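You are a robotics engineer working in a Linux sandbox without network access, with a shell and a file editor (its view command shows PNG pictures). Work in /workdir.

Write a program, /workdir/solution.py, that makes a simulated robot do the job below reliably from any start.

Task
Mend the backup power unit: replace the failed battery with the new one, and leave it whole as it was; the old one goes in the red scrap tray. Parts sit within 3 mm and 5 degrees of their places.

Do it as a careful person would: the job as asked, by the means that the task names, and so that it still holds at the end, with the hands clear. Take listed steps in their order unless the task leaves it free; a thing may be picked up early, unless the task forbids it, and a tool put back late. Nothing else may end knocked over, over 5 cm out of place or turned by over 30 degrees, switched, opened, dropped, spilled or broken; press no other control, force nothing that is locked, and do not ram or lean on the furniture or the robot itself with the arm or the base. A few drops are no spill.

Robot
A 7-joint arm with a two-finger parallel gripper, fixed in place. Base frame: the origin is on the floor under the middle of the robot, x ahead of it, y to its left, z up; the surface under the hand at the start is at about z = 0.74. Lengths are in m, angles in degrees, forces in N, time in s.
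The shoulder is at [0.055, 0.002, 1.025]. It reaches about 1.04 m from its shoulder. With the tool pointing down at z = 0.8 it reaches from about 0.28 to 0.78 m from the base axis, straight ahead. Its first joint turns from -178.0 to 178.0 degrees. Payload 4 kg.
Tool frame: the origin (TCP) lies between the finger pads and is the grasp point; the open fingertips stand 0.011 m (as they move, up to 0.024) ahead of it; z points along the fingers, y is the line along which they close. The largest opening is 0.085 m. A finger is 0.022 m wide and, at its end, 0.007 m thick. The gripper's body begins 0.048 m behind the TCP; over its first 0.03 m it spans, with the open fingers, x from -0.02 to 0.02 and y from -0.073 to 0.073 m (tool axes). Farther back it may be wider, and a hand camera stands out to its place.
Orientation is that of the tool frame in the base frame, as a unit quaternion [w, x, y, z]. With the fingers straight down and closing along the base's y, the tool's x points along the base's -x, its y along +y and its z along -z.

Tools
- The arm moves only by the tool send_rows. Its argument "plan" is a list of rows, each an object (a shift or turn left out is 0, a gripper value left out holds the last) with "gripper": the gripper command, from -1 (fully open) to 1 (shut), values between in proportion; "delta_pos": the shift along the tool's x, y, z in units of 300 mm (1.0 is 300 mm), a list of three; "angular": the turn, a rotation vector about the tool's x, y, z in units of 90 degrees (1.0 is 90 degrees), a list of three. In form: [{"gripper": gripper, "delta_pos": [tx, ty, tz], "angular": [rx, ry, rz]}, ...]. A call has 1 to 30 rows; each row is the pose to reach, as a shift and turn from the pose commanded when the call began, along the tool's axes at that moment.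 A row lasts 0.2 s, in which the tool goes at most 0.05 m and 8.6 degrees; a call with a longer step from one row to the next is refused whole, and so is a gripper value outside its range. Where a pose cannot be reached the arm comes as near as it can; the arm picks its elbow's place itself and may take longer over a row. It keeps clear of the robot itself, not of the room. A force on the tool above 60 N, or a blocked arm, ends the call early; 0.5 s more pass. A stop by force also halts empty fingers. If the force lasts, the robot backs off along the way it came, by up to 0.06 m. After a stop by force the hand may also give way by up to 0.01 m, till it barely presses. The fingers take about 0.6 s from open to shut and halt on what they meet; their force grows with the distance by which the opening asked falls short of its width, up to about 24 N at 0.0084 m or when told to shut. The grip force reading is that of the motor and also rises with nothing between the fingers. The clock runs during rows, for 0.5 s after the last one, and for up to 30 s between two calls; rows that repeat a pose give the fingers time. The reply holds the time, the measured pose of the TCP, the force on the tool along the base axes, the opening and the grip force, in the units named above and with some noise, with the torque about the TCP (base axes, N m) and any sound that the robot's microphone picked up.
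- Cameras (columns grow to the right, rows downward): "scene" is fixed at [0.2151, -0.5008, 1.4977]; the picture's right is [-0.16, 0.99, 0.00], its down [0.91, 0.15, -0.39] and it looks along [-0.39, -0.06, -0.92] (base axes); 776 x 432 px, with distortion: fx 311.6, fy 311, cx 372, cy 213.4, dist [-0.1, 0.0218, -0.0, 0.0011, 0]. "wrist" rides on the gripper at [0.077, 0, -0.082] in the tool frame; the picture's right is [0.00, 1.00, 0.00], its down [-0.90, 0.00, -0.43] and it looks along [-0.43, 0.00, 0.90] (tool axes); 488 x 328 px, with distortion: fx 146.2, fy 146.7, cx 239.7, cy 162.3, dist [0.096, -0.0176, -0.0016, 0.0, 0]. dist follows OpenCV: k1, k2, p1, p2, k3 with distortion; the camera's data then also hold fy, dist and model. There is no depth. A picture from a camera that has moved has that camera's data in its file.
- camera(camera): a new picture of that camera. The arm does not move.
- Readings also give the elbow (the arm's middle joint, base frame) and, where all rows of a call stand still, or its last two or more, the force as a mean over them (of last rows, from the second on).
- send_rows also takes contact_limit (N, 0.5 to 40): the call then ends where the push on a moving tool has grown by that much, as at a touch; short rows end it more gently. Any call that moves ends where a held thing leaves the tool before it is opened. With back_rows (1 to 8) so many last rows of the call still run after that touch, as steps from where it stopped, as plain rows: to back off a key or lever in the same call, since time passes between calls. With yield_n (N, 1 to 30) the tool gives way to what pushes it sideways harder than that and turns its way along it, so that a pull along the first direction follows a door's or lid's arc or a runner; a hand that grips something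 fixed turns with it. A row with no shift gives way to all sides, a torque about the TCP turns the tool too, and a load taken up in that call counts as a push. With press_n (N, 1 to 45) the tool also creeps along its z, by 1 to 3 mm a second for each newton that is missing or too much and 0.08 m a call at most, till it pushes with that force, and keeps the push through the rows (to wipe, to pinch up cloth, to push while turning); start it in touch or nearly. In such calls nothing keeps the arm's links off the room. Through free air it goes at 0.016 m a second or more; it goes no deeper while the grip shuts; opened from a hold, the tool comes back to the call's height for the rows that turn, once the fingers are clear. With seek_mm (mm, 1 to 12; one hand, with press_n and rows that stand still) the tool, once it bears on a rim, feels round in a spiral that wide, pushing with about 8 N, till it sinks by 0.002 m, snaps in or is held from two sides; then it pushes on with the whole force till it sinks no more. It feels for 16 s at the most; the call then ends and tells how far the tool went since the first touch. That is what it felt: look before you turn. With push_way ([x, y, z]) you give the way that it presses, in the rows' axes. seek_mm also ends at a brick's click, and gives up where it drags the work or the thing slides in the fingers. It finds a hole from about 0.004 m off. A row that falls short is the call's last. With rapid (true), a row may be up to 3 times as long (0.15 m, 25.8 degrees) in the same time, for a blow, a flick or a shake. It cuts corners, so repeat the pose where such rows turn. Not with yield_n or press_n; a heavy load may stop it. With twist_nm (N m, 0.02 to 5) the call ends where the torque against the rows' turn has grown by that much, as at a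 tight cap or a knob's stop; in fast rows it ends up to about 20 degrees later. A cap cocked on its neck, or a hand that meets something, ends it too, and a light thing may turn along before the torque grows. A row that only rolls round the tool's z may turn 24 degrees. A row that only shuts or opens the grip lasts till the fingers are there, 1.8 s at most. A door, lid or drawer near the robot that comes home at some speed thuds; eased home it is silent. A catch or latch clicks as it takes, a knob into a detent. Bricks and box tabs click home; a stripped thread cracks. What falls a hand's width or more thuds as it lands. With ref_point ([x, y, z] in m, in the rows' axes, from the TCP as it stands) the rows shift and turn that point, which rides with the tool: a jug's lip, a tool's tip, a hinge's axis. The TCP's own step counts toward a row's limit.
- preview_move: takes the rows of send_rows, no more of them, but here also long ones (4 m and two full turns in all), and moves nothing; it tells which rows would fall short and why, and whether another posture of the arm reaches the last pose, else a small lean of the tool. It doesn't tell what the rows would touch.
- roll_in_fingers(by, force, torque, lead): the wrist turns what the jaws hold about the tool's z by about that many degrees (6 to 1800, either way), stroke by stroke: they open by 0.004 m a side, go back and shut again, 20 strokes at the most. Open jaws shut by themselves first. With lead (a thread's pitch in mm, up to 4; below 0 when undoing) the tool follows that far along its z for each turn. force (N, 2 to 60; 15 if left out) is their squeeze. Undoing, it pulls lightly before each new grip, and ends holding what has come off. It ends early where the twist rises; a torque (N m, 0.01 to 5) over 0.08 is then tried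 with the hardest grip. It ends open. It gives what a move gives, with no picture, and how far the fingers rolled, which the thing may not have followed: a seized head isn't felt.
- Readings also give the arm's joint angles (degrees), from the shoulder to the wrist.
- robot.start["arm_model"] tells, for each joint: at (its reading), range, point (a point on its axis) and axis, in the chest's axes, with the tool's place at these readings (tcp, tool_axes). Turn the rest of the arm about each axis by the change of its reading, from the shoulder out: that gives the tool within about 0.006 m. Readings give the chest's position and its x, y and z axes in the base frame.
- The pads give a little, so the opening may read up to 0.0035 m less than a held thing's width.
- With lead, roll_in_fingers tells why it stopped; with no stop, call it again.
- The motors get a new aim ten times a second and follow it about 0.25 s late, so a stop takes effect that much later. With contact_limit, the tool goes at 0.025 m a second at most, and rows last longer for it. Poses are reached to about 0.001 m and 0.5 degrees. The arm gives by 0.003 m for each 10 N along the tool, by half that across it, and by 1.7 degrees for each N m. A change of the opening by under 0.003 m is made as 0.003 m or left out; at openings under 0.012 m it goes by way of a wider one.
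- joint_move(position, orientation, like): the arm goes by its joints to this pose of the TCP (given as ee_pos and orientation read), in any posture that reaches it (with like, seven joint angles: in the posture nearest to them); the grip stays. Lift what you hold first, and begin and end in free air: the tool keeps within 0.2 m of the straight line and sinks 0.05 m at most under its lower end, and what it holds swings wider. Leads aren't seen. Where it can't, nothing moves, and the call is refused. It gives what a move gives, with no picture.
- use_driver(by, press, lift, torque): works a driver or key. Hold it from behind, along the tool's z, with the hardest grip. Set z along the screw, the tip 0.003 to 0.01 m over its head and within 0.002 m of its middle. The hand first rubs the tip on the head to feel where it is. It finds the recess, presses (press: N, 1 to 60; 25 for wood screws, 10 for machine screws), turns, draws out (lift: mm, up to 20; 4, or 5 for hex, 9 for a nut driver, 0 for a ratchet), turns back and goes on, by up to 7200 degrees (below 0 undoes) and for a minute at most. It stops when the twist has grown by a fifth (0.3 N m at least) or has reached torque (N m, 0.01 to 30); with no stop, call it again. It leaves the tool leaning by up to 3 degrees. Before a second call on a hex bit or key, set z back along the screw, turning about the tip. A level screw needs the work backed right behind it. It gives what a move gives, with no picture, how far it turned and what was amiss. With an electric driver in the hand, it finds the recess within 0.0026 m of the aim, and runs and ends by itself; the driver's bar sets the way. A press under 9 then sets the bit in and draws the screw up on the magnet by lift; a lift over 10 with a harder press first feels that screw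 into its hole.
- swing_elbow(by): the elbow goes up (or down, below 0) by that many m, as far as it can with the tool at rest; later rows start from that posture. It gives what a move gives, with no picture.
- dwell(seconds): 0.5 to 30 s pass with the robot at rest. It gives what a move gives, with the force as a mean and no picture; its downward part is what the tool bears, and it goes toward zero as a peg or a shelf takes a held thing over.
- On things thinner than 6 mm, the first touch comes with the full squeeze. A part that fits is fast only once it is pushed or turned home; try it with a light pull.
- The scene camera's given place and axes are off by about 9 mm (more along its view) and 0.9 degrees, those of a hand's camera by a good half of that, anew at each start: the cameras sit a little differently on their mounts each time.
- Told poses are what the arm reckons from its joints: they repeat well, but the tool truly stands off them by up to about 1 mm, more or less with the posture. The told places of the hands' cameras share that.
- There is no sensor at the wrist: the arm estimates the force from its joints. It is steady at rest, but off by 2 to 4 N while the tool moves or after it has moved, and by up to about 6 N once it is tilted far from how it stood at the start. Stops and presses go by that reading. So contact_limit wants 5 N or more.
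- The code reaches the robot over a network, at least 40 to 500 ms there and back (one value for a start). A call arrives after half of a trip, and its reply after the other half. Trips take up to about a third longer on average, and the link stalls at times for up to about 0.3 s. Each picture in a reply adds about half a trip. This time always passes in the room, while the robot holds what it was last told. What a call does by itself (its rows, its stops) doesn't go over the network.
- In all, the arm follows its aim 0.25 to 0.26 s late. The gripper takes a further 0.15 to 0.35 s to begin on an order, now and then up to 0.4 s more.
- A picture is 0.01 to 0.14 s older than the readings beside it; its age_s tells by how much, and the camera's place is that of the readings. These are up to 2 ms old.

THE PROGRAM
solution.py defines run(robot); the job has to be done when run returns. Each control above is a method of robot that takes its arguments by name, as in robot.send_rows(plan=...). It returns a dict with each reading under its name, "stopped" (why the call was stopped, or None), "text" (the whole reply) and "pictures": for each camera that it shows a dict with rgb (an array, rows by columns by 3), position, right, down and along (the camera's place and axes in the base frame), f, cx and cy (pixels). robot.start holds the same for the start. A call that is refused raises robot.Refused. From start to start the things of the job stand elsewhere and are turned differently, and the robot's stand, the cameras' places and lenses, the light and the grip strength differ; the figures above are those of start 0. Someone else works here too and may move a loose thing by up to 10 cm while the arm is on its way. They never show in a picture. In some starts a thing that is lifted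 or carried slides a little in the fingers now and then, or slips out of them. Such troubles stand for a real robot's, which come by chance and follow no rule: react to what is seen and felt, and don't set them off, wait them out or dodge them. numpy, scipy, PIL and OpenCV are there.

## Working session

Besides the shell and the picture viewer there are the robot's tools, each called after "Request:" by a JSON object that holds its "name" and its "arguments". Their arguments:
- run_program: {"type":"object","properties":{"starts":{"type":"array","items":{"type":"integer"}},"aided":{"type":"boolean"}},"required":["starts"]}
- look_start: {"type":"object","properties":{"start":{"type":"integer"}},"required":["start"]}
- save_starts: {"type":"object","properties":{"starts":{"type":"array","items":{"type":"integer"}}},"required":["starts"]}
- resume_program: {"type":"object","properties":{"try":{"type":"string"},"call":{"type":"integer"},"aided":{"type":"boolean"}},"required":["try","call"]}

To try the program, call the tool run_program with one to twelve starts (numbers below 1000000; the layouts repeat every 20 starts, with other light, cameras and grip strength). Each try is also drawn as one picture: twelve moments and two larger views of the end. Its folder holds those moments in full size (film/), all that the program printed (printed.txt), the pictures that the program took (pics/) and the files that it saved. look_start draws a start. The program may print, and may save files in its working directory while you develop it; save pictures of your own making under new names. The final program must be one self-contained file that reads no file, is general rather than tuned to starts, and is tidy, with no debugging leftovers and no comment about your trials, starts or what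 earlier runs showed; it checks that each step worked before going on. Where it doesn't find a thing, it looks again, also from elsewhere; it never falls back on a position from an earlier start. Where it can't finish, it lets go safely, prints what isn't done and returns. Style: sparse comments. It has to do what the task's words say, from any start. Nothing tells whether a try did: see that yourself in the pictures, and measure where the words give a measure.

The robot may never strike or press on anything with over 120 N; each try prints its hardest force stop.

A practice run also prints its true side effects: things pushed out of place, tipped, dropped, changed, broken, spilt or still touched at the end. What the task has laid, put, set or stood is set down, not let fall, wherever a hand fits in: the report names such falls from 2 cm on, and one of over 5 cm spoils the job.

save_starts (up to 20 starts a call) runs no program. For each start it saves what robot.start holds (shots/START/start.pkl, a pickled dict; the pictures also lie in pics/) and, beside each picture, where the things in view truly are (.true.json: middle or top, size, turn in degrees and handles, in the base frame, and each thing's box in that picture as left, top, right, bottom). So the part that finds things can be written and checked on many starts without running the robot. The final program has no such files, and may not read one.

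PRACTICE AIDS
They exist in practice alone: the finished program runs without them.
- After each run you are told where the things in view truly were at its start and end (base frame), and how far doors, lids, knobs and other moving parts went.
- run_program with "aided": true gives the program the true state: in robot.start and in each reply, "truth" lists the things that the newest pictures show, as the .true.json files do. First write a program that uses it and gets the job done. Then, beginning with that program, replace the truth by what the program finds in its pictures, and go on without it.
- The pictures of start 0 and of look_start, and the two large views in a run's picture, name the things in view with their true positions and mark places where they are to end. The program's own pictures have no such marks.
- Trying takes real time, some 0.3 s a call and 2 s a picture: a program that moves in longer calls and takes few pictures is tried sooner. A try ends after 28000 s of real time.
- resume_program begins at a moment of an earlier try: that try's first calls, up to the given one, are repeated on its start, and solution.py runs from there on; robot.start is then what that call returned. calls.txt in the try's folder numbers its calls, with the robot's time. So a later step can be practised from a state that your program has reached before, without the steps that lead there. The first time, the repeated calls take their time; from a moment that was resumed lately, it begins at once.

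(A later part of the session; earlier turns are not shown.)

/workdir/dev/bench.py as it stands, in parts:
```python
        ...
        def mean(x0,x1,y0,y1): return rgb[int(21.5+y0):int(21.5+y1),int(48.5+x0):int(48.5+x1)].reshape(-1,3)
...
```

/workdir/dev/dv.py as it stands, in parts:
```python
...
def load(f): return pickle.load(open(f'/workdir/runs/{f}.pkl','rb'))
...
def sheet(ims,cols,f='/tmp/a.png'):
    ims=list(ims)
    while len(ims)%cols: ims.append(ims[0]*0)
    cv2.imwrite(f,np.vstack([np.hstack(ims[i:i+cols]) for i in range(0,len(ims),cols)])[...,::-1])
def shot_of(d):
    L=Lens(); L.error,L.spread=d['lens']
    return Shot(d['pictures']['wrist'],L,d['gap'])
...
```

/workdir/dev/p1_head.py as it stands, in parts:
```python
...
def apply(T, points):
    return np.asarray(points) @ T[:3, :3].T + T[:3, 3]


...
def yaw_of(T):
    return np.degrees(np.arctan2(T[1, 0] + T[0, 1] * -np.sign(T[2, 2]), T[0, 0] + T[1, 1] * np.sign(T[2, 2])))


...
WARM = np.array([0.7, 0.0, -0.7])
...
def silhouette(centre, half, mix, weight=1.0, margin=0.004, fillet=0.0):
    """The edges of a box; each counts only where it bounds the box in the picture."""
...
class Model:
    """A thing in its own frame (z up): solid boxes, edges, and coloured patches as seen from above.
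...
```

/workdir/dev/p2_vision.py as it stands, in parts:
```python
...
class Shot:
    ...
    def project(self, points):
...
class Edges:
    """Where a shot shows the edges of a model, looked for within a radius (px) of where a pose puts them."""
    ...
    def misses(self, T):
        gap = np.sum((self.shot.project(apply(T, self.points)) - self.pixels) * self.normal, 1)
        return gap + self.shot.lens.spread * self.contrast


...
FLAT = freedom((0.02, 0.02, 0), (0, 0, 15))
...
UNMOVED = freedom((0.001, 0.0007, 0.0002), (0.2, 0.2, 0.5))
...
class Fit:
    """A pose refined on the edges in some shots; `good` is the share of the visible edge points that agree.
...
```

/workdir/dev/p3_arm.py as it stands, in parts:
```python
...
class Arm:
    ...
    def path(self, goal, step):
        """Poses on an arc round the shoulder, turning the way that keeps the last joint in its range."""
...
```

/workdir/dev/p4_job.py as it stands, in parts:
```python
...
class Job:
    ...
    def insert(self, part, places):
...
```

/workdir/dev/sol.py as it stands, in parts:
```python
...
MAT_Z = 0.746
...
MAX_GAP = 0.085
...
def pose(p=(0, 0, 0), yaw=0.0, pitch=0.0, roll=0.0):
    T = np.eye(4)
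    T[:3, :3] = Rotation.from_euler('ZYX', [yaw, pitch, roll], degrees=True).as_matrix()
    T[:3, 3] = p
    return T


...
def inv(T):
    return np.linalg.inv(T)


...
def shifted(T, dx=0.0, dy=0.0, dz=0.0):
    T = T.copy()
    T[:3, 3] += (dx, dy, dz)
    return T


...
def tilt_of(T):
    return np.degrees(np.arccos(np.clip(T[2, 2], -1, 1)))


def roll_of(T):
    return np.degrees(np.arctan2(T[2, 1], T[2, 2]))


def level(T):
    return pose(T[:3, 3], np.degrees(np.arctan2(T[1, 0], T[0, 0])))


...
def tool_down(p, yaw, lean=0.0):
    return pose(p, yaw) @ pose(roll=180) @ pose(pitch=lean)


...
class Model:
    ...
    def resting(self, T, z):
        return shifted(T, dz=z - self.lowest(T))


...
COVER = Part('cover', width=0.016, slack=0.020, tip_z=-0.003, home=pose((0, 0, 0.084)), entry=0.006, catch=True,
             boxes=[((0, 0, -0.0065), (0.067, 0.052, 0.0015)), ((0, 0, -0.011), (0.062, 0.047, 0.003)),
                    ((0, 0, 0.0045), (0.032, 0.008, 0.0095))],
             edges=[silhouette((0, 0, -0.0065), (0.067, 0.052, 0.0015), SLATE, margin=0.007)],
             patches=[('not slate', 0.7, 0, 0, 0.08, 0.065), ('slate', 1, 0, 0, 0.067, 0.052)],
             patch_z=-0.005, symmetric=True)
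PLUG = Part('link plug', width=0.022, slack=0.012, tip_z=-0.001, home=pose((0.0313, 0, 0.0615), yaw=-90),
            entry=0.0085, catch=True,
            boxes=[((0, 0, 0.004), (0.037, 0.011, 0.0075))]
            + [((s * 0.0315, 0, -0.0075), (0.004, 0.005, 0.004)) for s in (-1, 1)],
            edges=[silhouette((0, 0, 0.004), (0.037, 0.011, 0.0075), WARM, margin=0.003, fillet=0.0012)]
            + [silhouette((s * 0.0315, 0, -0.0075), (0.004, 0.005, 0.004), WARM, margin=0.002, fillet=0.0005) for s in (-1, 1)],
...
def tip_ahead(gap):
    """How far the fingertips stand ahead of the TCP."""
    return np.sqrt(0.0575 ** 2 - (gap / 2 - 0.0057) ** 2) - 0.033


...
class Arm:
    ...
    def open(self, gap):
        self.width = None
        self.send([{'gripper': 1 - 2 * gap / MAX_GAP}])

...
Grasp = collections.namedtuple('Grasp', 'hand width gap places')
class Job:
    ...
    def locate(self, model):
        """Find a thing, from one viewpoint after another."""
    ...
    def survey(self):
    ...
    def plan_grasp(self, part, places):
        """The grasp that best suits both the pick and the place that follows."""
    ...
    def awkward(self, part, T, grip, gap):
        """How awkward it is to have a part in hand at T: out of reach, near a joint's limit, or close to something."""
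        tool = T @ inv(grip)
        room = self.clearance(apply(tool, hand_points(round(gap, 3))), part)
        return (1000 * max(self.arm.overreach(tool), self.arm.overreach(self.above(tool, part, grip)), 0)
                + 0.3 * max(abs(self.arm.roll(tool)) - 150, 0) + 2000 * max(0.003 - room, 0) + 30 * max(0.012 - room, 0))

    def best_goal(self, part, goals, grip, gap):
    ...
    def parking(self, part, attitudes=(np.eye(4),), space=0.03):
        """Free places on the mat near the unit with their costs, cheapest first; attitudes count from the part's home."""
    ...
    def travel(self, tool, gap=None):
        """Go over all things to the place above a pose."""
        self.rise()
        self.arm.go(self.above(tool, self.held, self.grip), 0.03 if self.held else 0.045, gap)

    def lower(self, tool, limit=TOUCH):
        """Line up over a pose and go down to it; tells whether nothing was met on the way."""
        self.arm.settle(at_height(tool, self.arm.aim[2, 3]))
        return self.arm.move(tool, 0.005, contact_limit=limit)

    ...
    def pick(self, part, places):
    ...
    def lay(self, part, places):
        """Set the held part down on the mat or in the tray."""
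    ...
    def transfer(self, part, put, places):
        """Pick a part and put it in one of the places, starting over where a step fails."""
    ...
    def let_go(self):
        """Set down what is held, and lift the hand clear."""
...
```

```bash
cd /workdir/runs; for d in 013_start2 013_start12; do echo "--- $d"; grep -B7 -A12 'left the fingers' $d/log.txt | cut -c1-200; done; grep -B3 -A4 'left the tool' 011_start12/log.txt 009_start1/printed.txt | cut -c1-200 | head -30
```

```text
--- 013_start2
  #47 shot 16 [-0.17 -0.08  0.12] [-0.1  -0.02 -0.03]
     track failed battery True good 1.00/33 dev 0.18 (-1.2 0.0 32.0 y-0.1 t0.0) err(0.4 -0.8 0.0 y-0.3 T0)
  #48 t78 n2  (-1.4 0.2 59.5 y-0.4 t-0.2) F [0.6, -1.1, 2.4] gap 0.0532 0.0 j7 82  
  #49 t80 n1  (-1.4 0.2 59.6 y-0.4 t-0.2) F [1.1, -1.3, 2.1] gap 0.0432 21.6 j7 82  
  #50 t82 n7  (-1.3 0.3 93.1 y-0.4 t-0.2) F [0.9, -1.1, -6.0] gap 0.0432 21.5 j7 82  
== lay failed battery
  #51 t83 n4  (-1.3 -0.4 151.8 y-0.4 t-0.1) F [-0.6, 0.4, 0.9] gap 0.0328 0.1 j7 82  stopped in row 4: the held thing left the tool; the commanded pose is 
The failed battery left the fingers.
== locate failed battery
  #52 t85 n3  (-1.4 -0.2 197.5 y-0.4 t-0.2) F [0.5, -1.8, -0.8] gap 0.0 14.9 j7 82  
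  #53 t88 n13  (-1.6 -1.3 200.1 y-83.4 t-0.1) F [-0.6, -0.5, 1.7] gap 0.0852 0.1 j7 8  
  #54 shot 17 [-0.14  0.24 -0.32] [ 0.   -0.   -0.03]
     spot failed battery True 0.6s ('(-9.1 4.3 32.0 y4.5 t0.0)', 'err(-5.2 -1.3 -10.0 y4.3 T12) !!!')
== pick failed battery
     grasp [-2.72  0.   31.46] [  0.  -7. 180.] 0.043 0.053 0.0s
  #55 t92 n13  (-12.4 3.8 123.8 y4.5 t-7.0) F [0.8, -1.2, 1.7] gap 0.0532 0.0 j7 93  
  #56 shot 18 [-0.05  0.05 -0.27] [-0.11  0.09  0.03]
     track failed battery True good 1.00/33 dev 1.04 (-3.4 0.8 42.6 y0.0 t12.5) err(1.3 0.2 0.6 y-0.2 T12)
     grasp [ 0.    0.   27.29] [  0.   0. 180.] 0.043 0.053 0.0s
  #57 t93 n2  (-9.4 1.0 125.0 y-0.1 t-12.1) F [-1.1, 0.1, 1.3] gap 0.0532 0.1 j7 94  
--- 013_start12
  #107 shot 33 [-0.29  0.08  0.39] [ 0.07  0.06 -0.02]
     track cover True good 0.72/20 dev 0.31 (-0.5 133.9 14.0 y-0.7 t0.0) err(-1.3 0.3 0.0 y-1.2 T0)
  #108 t178 n2  (0.1 133.7 35.3 y-0.7 t-0.2) F [-0.3, 0.2, -1.0] gap 0.0367 0.1 j7 61  
  #109 t180 n1  (0.1 133.7 35.3 y-0.7 t-0.1) F [0.2, 0.3, -0.4] gap 0.0159 32.0 j7 61  
  #110 t182 n5  (-0.4 133.7 54.2 y-0.7 t-0.2) F [-1.4, 0.0, -1.7] gap 0.0159 31.9 j7 62  
== insert cover
  #111 t183 n5  (-0.5 133.6 133.9 y-0.7 t-0.0) F [-1.4, 0.3, -1.5] gap 0.0 26.1 j7 65  stopped in row 5: the held thing left the tool; the commanded pose is 
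The cover left the fingers.
== locate cover
  #112 t184 n3  (-0.5 134.1 174.3 y-0.7 t-0.1) F [-1.2, 1.3, -1.1] gap 0.0 26.2 j7 66  
  #113 t187 n11  (-0.8 133.4 200.4 y-72.9 t-0.0) F [-0.4, -0.4, -0.3] gap 0.0853 0.0 j7 1  
  #114 shot 34 [-0.16  0.08  0.49] [0.1  0.01 0.15]
     spot cover True 0.1s ('(-0.4 135.3 14.0 y-1.1 t0.0)', 'err(-0.3 1.3 0.0 y-0.6 T0)')
== pick cover
     grasp [ 0.    0.   21.45] [  0.   0. 180.] 0.016 0.036000000000000004 0.0s
  #115 t191 n11  (-0.4 135.1 123.4 y-1.1 t-0.2) F [-2.1, -0.7, -1.4] gap 0.0365 0.1 j7 64  
  #116 shot 35 [-0.36  0.16  0.09] [0.07 0.06 0.05]
     track cover True good 1.00/35 dev 0.34 (-1.2 135.6 14.0 y-1.3 t0.0) err(-1.1 1.0 0.0 y-0.8 T0)
  #117 t192 n2  (-1.5 135.8 123.3 y-1.1 t-0.2) F [-1.8, -0.3, -1.0] gap 0.0365 0.1 j7 64  
  #118 t197 n19 cont=12 (-1.1 135.7 35.8 y-1.1 t-0.2) F [-0.4, 0.4, -0.4] gap 0.0365 0.1 j7 60  
011_start12/log.txt-  #39 t67 n7  (-128.0 -5.5 133.2 y-89.5 t0.3) F [0.0, 0.0, -0.7] gap 0.0219 31.2 j7 10  
011_start12/log.txt-  #40 shot 14 [-0.41 -0.22  0.22] [ 0.11  0.01 -0.07]
011_start12/log.txt-     grip good 0.60/12 dev 0.32 [-0.26  0.33 23.49] [   0.27   -0.31 -179.88] (-128.8 -5.2 109.9 y-89.8 t0.1) err(-1.0 1.1 0.9 y-0.1 T1)
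011_start12/log.txt:  #41 t70 n22 cont=9 (-128.1 -5.4 86.0 y-89.5 t0.2) F [-0.8, 0.2, -0.1] gap 0.0 24.5 j7 11  stopped in row 10: the held thing left the tool; the commanded pose is
011_start12/log.txt-The link plug left the fingers.
011_start12/log.txt-  #42 t71 n2  (-128.3 -5.2 123.2 y-89.6 t0.3) F [0.4, -1.1, -1.0] gap 0.0 24.9 j7 10  
011_start12/log.txt-== locate link plug
011_start12/log.txt-  #43 t72 n3  (-128.5 -5.2 200.3 y-92.1 t0.1) F [0.0, -0.2, -1.4] gap 0.0848 0.1 j7 7  
```

```bash
cd /workdir/dev; cat > scenA.py <<'E'


# ======== scenario: lay the plug on its side / back on purpose, then put it back ========
def _run(robot):
    rng = np.random.default_rng()
    job = Job(robot)
    job.survey()
    job.transfer(COVER, job.lay, job.parking)
    for rnd in range(2):
        job.pick(PLUG, job.parking)
        goal = job.best_goal(PLUG, job.parking(PLUG, space=0.1), job.grip, 0.034)[1]
        T = shifted(goal, dz=0.012) @ pose(yaw=rng.uniform(-60, 60), roll=rng.choice([-35, 35]))
        job.travel(T @ inv(job.grip)); job.lower(T @ inv(job.grip)); job.arm.open(0.07); job.held = None
        job.at[PLUG] = level(goal); job.locate(PLUG)
        print('TOPPLED', round(roll_of(job.at[PLUG])))
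        if rnd == 1 and tilt_of(job.at[PLUG]) > 45:
            true_roll_of = roll_of
            def flipped(part):
                roll, (middle, half) = 90 * round(roll_of(job.at[part]) / 90), part.boxes[0]
                body = pose(middle) @ pose(roll=-roll); turn = roll
                places = functools.partial(job.parking, attitudes=[pose(yaw=y, roll=180) for y in range(0, 360, 90)], space=0.12)
                for flip, lean, depth in itertools.product((0, 180), (35, 55, 25, 65), (0.002, -0.002)):
                    yield 0, Grasp(body @ pose(roll=-lean * np.sign(turn)) @ tool_down((0, 0, 0), flip + 90) @ pose((0, 0, depth - tip_ahead(0.074))), 0.074, MAX_GAP, places)
            job.toppled_grasps = flipped
            g = job.plan_grasp(PLUG, None)
            if job.awkward(PLUG, job.at[PLUG], inv(g.hand), g.gap) < 8:
                try:
                    job.pick(PLUG, None); job.lay(PLUG, job.grasp.places)
                except Trouble as e: print('flip failed', e)
            del job.toppled_grasps
            job.at[PLUG] = PLUG.resting(level(job.at[PLUG]), MAT_Z); job.locate(PLUG)
            print('FLIPPED', round(roll_of(job.at[PLUG])))
        job.transfer(PLUG, job.insert, job.home_place)
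        print('BACK IN')
    job.let_go()
E
cat sol.py harness.py scenA.py > ../solution.py
```

```text
(no output)
```

Request:
{"name": "run_program", "arguments": {"starts": [2,16], "aided": true}}

```text
start 2: the program ran to its end; ended at 195 s after 124 calls; force stops 0; side effects: none; picture: runs/014_start2/film.png
truly, at the start (base frame, m): new battery middle [0.243, -0.381, 0.772], turned 25.0 degrees; battery cover middle [0.448, -0.308, 0.83], turned -135.0 degrees; red scrap tray top [0.627, -0.129, 0.75], turned 45.0 degrees; red scrap tray middle [0.627, -0.129, 0.758], turned -135.0 degrees
truly, at the end (base frame, m): new battery middle [0.243, -0.381, 0.772], turned 25.0 degrees; battery link plug middle [0.483, -0.107, 0.757], turned -174.0 degrees; battery cover middle [0.353, -0.213, 0.76], turned -135.0 degrees; failed battery middle [0.448, -0.309, 0.778], turned -135.0 degrees; red scrap tray top [0.627, -0.129, 0.75], turned 45.0 degrees; red scrap tray middle [0.627, -0.129, 0.758], turned -135.0 degrees; backup power unit middle [0.475, -0.281, 0.784], turned -135.0 degrees; green job board middle [0.435, -0.265, 0.743], turned -135.0 degrees; backup power leaflet middle [0.692, -0.414, 0.873], turned -139.0 degrees
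TOPPLED -90
Trying again: the link plug is not where the hand came down.
Trying again: the link plug is not where the hand came down.
Trying again: the link plug is not where the hand came down.
Trying again: the link plug is not where the hand came down.
Trying again: the link plug is not where the hand came down.
Trying again: the link plug is not where the hand came down.
Trying again: the link plug is not where the hand came down.
Trying again: the link plug is not where the hand came down.
Trying again: the link plug is not where the hand came down.
Trying again: the link plug is not where the hand came down.
Trying again: the link plug is not where the hand came down.
Trying again: the link plug is not where the hand came down.
Traceback (most recent call last):
  File "solution.py", line 1233, in run
    _run(_Robot(robot))
    ~~~~^^^^^^^^^^^^^^^
  File "solution.py", line 1268, in _run
    job.transfer(PLUG, job.insert, job.home_place)
    ~~~~~~~~~~~~^^^^^^^^^^^^^^^^^^^^^^^^^^^^^^^^^^
  File "solution.py", line 1103, in transfer
    raise GiveUp(f'the {part.name} could not be put in its place')
<run_path>.GiveUp: the link plug could not be put in its place

start 16: the program ran to its end; ended at 104 s after 71 calls; force stops 0; side effects: ups link is still touched; picture: runs/014_start16/film.png
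truly, at the start (base frame, m): new battery middle [0.456, -0.486, 0.772], turned 50.0 degrees; battery cover middle [0.59, -0.308, 0.83], turned -135.0 degrees; red scrap tray top [0.769, -0.13, 0.75], turned 45.0 degrees
truly, at the end (base frame, m): battery link plug middle [0.605, -0.135, 0.856], turned -178.0 degrees; battery cover middle [0.495, -0.213, 0.76], turned -135.0 degrees; failed battery middle [0.589, -0.309, 0.778], turned -135.0 degrees; red scrap tray top [0.769, -0.13, 0.75], turned 45.0 degrees; backup power unit middle [0.617, -0.281, 0.784], turned -135.0 degrees; green job board middle [0.576, -0.265, 0.743], turned -135.0 degrees; red scrap tray middle [0.769, -0.13, 0.758], turned -135.0 degrees; backup power leaflet middle [0.881, -0.42, 0.873], turned -141.0 degrees
TOPPLED 180
BACK IN
Traceback (most recent call last):
  File "solution.py", line 1233, in run
    _run(_Robot(robot))
    ~~~~^^^^^^^^^^^^^^^
  File "solution.py", line 1248, in _run
    job.travel(T @ inv(job.grip)); job.lower(T @ inv(job.grip)); job.arm.open(0.07); job.held = None
    ~~~~~~~~~~^^^^^^^^^^^^^^^^^^^
  File "solution.py", line 958, in travel
    self.arm.go(self.above(tool, self.held, self.grip), 0.03 if self.held else 0.045, gap)
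    ~~~~~~~~~~~^^^^^^^^^^^^^^^^^^^^^^^^^^^^^^^^^^^^^^^^^^^^^^^^^^^^^^^^^^^^^^^^^^^^^^^^^^^
  File "solution.py", line 614, in go
    raise Trouble('the arm did not get to its place')
<run_path>.Trouble: the arm did not get to its place
```

```bash
cd /workdir/runs; grep -B3 -A16 'TOPPLED' 014_start2/log.txt | cut -c1-200; echo; grep -B3 -A32 'TOPPLED' 014_start16/log.txt | cut -c1-200; tail -22 014_start16/log.txt | head -8| cut -c1-200
```

```text
  #37 t69 n12  (151.8 134.5 200.8 y-59.7 t-0.3) F [-0.5, -0.5, -0.3] gap 0.0852 0.0 j7 141  
  #38 shot 12 [-0.54 -0.1  -0.42] [-0.07 -0.01  0.02]
     spot link plug True 0.2s ('(167.2 118.2 11.0 y-134.0 t90.0)', 'err(0.9 -0.1 0.0 y-5.2 T90) !!!')
TOPPLED -90
== pick link plug
     grasp [  0.   -19.47   4.  ] [  0.   0. -90.] 0.015 0.027 0.6s
  #39 t73 n11  (170.2 115.5 123.1 y-134.0 t-0.5) F [-0.9, -0.9, 2.5] gap 0.0268 0.0 j7 74  
  #40 shot 13 [-0.13  0.06 -0.19] [-0.03 -0.02  0.08]
     track link plug True good 0.95/40 dev 0.35 (167.9 118.8 11.0 y-134.9 t90.0) err(1.0 0.9 0.0 y-6.0 T90) !!!
  #41 t74 n2  (170.7 116.4 123.0 y-134.9 t-0.4) F [-0.4, -0.4, -0.3] gap 0.0268 0.1 j7 73  
  #42 t79 n20 cont=12 (171.0 115.9 30.0 y-134.9 t-0.2) F [-1.2, 0.0, 4.2] gap 0.0268 0.0 j7 66  
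  #43 shot 14 [-0.36  0.15 -0.2 ] [-0.09  0.05 -0.04]
     track link plug True good 0.89/19 dev 0.38 (166.2 117.5 11.5 y-134.5 t0.0) err(0.7 -1.3 0.5 y-5.7 T90) !!!
Trying again: the link plug is not where the hand came down.
== pick link plug
     grasp [ 0.    0.   23.26] [  0.   0. 180.] 0.022 0.034 0.0s
  #44 t80 n4  (170.7 115.9 123.9 y-134.9 t-0.2) F [0.1, -1.9, 0.3] gap 0.0268 0.0 j7 74  
  #45 t82 n2  (166.9 117.5 122.9 y-134.4 t-0.2) F [-1.1, -0.1, 1.9] gap 0.034 0.0 j7 74  
  #46 shot 15 [-0.47 -0.07 -0.42] [-0.1   0.03  0.02]
     track link plug True good 0.94/39 dev 0.34 (167.3 118.5 11.0 y-135.1 t90.0) err(0.8 0.2 0.0 y-6.2 T90) !!!

  #37 t59 n6  (151.8 135.0 199.7 y-56.1 t-0.1) F [1.1, 0.3, 0.6] gap 0.0848 0.0 j7 -8  
  #38 shot 12 [0.22 0.35 0.1 ] [-0.   -0.03  0.09]
     spot link plug True 0.2s ('(156.7 141.0 11.5 y-49.9 t-0.0)', 'err(-0.9 1.0 0.5 y-0.0 T0)')
TOPPLED 180
== pick link plug
     grasp [-0.   -7.59 -6.84] [-90. -35.  -0.] 0.074 0.085 1.7s
  #39 t65 n15  (162.6 145.5 122.7 y40.2 t-34.8) F [0.9, 0.5, 0.3] gap 0.0848 0.0 [ -3  50 -22  78  52  76  49]  
  #40 shot 13 [-0.01  0.12  0.59] [-0.13 -0.01 -0.  ]
     track link plug True good 1.00/26 dev 0.28 (156.5 138.7 11.5 y-49.8 t0.0) err(0.6 -0.8 0.5 y0.1 T0)
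     grasp [ 0.    0.   23.26] [  0.   0. 180.] 0.022 0.034 0.0s
  #41 t68 n14  (156.4 138.4 123.3 y-49.8 t-0.1) F [-0.5, 0.8, 0.2] gap 0.0343 0.0 j7 -5  
  #42 shot 14 [-0.01  0.2   0.48] [-0.03 -0.02 -0.  ]
     track link plug True good 0.92/28 dev 0.52 (156.4 138.9 11.5 y-49.7 t0.0) err(0.4 -0.7 0.5 y0.1 T0)
  #43 t73 n19 cont=12 (156.1 139.4 35.0 y-49.8 t-0.2) F [0.9, -0.2, 1.8] gap 0.0343 0.1 j7 -6  
  #44 shot 15 [-0.    0.6   0.16] [-0.03 -0.07  0.07]
     track link plug True good 0.96/29 dev 0.35 (156.3 139.3 11.5 y-49.9 t0.0) err(0.0 -0.4 0.5 y-0.0 T0)
  #45 t74 n1  (156.1 139.2 35.3 y-49.8 t-0.1) F [1.0, -0.4, 1.6] gap 0.0219 28.8 j7 -6  
  #46 t76 n5  (156.7 138.7 55.6 y-49.8 t-0.2) F [0.3, 1.5, -1.8] gap 0.0219 28.7 j7 -6  
== insert link plug
  #47 t77 n5  (156.3 139.6 133.1 y-49.8 t-0.2) F [1.7, -1.6, -1.0] gap 0.0219 28.4 j7 -4  
  #48 t79 n8  (31.0 -0.6 133.3 y-89.9 t-0.1) F [0.4, 1.2, 0.0] gap 0.0219 28.4 j7 -21  
  #49 shot 16 [-0.13  0.26  0.23] [-0.01 -0.05  0.06]
     grip good 0.60/9 dev 1.53 [-2.31 -0.01 27.53] [   0.19   -3.74 -179.96] (31.0 2.0 106.0 y-90.0 t3.7) err(-2.0 1.8 -4.0 y-0.2 T0) !!!
     track power unit True good 1.00/94 dev 0.17 [590.0 -308.8 y44.76] err(0.2 -0.5 0.0 y-0.2 T0)
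  #50 t80 n2  (31.6 -0.8 133.3 y-89.7 t-3.6) F [0.5, 0.6, -1.0] gap 0.0219 28.9 j7 -22  
  #51 t83 n8 cont=12 (31.5 -0.3 101.1 y-89.7 t-3.8) F [0.9, -0.1, 0.8] gap 0.0219 28.9 j7 -22  
  #52 shot 17 [0.1  0.18 0.14] [-0.03 -0.02 -0.02]
     grip good 0.81/12 dev 0.75 [-0.84  0.3  24.31] [   0.39    0.35 -179.93] (31.3 -1.0 76.9 y-90.1 t4.2) err(-1.1 0.5 -0.1 y-0.3 T4)
     track power unit True good 0.95/78 dev 0.16 [589.9 -309.0 y44.82] err(0.2 -0.7 0.0 y-0.2 T0)
  #53 t84 n2  (32.0 -1.2 101.3 y-89.7 t-0.4) F [1.0, 1.0, 0.6] gap 0.0219 28.9 j7 -21  
  #54 t85 n2 cont=12 (32.3 -1.0 98.7 y-89.6 t-0.4) F [1.2, 0.3, 1.1] gap 0.0219 28.9 j7 -21  
  #55 shot 18 [-0.04  0.12  0.21] [-0.03  0.01 -0.08]
     grip good 0.81/12 dev 0.34 [-0.51  0.35 24.33] [   0.4     0.36 -179.93] (32.0 -0.2 74.5 y-90.1 t0.0) err(-0.2 0.4 -0.5 y-0.3 T0)
     track power unit True good 0.90/74 dev 0.16 [589.8 -309.1 y44.79] err(0.1 -0.8 0.0 y-0.2 T0)
  #56 t86 n2  (31.8 -0.4 99.0 y-89.6 t-0.4) F [1.3, 0.1, 0.8] gap 0.0219 28.7 j7 -21  
== press_home link plug
  #65 shot 21 [-0.09  0.26  0.05] [-0.1  -0.03  0.08]
     track power unit True good 0.74/59 dev 0.15 [589.7 -309.2 y44.81] err(-0.0 -0.9 0.0 y-0.2 T0)
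  #66 t97 n2  (31.2 -1.0 84.3 y-90.2 t-0.3) F [1.5, -0.2, 2.4] gap 0.034 0.0 j7 -22  
  #67 t98 n1  (31.4 -0.3 85.9 y-90.2 t-0.4) F [0.3, 0.1, 2.8] gap 0.0219 28.4 j7 -22  
  #68 t100 n5  (31.3 -0.3 105.4 y-90.4 t-0.3) F [0.6, -0.6, -0.3] gap 0.0219 28.6 j7 -22 pop 
  #69 t101 n3  (31.4 -0.5 134.4 y-90.2 t-0.4) F [0.5, -0.4, -1.9] gap 0.0219 29.2 j7 -22  
  #70 t103 n10  (141.4 101.6 132.0 y-132.6 t-28.2) F [1.8, -0.1, -0.9] gap 0.0219 29.1 [-10  72   1  18   6 117 -75]  
  #71 t104 n3  (142.6 104.3 131.6 y-133.0 t-28.8) F [1.7, -0.5, -1.4] gap 0.0219 29.0 [ -9  73   7  17   1 118 -75]  
```

```bash
cd /workdir/dev; cat >> dv.py <<'E'
def zoom(s,m,T,w=50,h=60,sc=5,radius=1.5):
    im=cv2.resize(np.clip(s.rgb*1.15,0,255).astype(np.uint8),None,fx=sc,fy=sc,interpolation=cv2.INTER_CUBIC)
    k=cv2.resize(s.free,None,fx=sc,fy=sc,interpolation=0); cs,_=cv2.findContours(k,cv2.RETR_LIST,cv2.CHAIN_APPROX_NONE); cv2.drawContours(im,cs,-1,(255,0,255),1)
    e=Edges(s,m,T,radius); r=e.misses(T)
    for p,q,k in zip(e.pixels,s.project(apply(T,e.points)),r):
        cv2.circle(im,tuple(np.round((q+.5)*sc-.5).astype(int)),2,(0,255,0) if abs(k)<0.9 else (255,0,0),-1)
    c=(np.clip(s.project(T[:3,3]),0,(487,327))*sc).astype(int)
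    return np.pad(im,((h*sc,h*sc),(w*sc,w*sc),(0,0)))[c[1]:c[1]+2*h*sc,c[0]:c[0]+2*w*sc]
E
cat > /tmp/v6.py <<'E'
import sys; sys.path.insert(0,'/workdir/dev')
from dv import *
ims=[]
for f in ('014_start16/s016','014_start16/s017'):
    d=load(f); s=shot_of(d); T=s.tool@d['grip']
    fit=Fit([s],PLUG,T,UNMOVED,radii=(3,2,1.5),axes=s.tool); print(fit.good,fit.hits); ims.append(zoom(s,PLUG,fit.pose,36))
d=load('014_start2/s014'); s=shot_of(d); T=d['at']['link plug']
for roll in (0,90):
    fit=Fit([s],PLUG,PLUG.resting(T@pose(roll=roll),MAT_Z),FLAT); print(fit.good,fit.hits); ims.append(zoom(s,PLUG,fit.pose,36))
sheet(ims,4)
E
python3 /tmp/v6.py
```

```text
0.6 9.0
0.7922077922077925 12.200000000000006
0.6327683615819211 22.400000000000002
0.8853211009174315 19.300000000000008
```

View /tmp/a.png

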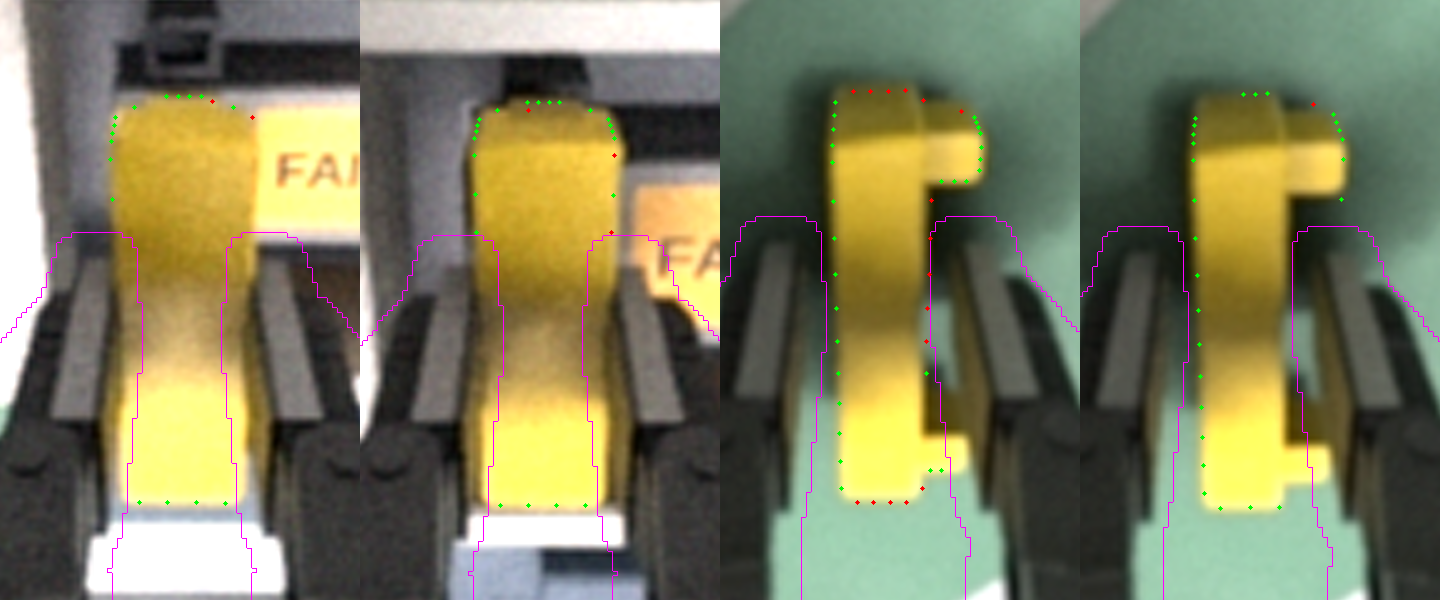

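```bash
cd /workdir/dev; cat > t14.py <<'E'
from dv import *
from scipy.optimize import least_squares
def mk(p):
    hx,hy,zb,lx,lhx,lhy,lz,fil=p
    body=((0,0,(0.0115+zb)/2),(hx,hy,(0.0115-zb)/2)); legs=[((s*lx,0,(zb+lz)/2),(lhx,lhy,(zb-lz)/2)) for s in (-1,1)]
    return Model('p',[body]+legs,[silhouette(*body,WARM,margin=0.003,fillet=fil)]+[silhouette(*l,WARM,margin=0.002,fillet=0.0005) for l in legs],PLUG.patches,0.008)
data=[]
for f in sorted(glob.glob('/workdir/runs/01[124]_*/s*.pkl')):
    d=pickle.load(open(f,'rb'))
    t=[t for t in d['truth'] or [] if 'plug' in t['name']]
    if not t or d['held'] or 'cover' in d['seated'] or 'link plug' not in d['at'] or t[0]['centre'][2]>0.76: continue
    s=shot_of(d); T=pose(t[0]['centre'],yaw_of(d['at']['link plug']))
    if np.linalg.norm(s.tool[:2,3]-T[:2,3])>0.02: continue
    fits=[Fit([s],PLUG,PLUG.resting(T@pose(roll=r),MAT_Z),FLAT) for r in ((90,-90) if t[0]['tilt']>45 else (0,))]
    fit=max(fits,key=lambda f:f.hits)
    if fit.good>0.55: data.append([s,fit.pose,t[0]['tilt']>45,s.tool[2,3]<0.8])
print(len(data),sum(d[2] for d in data))
p=np.array([0.037,0.011,-0.0035,0.0315,0.004,0.005,-0.0115,0.0012])
def score(p,refit=False):
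    m=mk(p); tot=0; g={}
    for d in data:
        if refit:
            fit=Fit([d[0]],m,d[1],FLAT,radii=(3,2,1.5)); d[1]=fit.pose; g.setdefault((d[2],bool(d[3])),[]).append(fit.good)
        e=Edges(d[0],m,d[1],2); r=e.misses(d[1])
        tot+=(e.worth@np.exp(-0.5*(r/0.6)**2))/e.count*(2 if d[2] else 1)
    if refit: print({k:round(float(np.mean(v)),2) for k,v in g.items()})
    return tot/len(data)
for it in range(4):
    b=score(p,True); print(it,round(b,3),p*1000)
    for i in range(len(p)):
        for st in (0.0004,-0.0004,0.0002,-0.0002):
            q=p.copy(); q[i]+=st; c=score(q)
            if c>b: b,p=c,q
print(score(p,True),p*1000)
E
python3 t14.py
```

```text
106 50
{(False, False): 0.92, (False, True): 0.96, (True, False): 0.94, (True, True): 0.68}
0 1.189 [ 37.   11.   -3.5  31.5   4.    5.  -11.5   1.2]
{(False, False): 0.94, (False, True): 0.95, (True, False): 0.95, (True, True): 0.94}
1 1.291 [ 36.6  11.   -2.9  31.3   4.    5.4 -11.5   1.4]
{(False, False): 0.95, (False, True): 0.94, (True, False): 0.94, (True, True): 0.97}
2 1.306 [ 36.6  11.   -2.9  31.3   4.    5.8 -11.5   1.6]
{(False, False): 0.94, (False, True): 0.94, (True, False): 0.94, (True, True): 0.98}
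3 1.31 [ 36.6  11.   -2.9  31.3   4.    6.  -11.5   1.6]
{(False, False): 0.94, (False, True): 0.95, (True, False): 0.94, (True, True): 1.0}
1.3162041051853257 [ 36.8  11.   -2.9  31.3   4.    6.2 -11.5   1.8]
```

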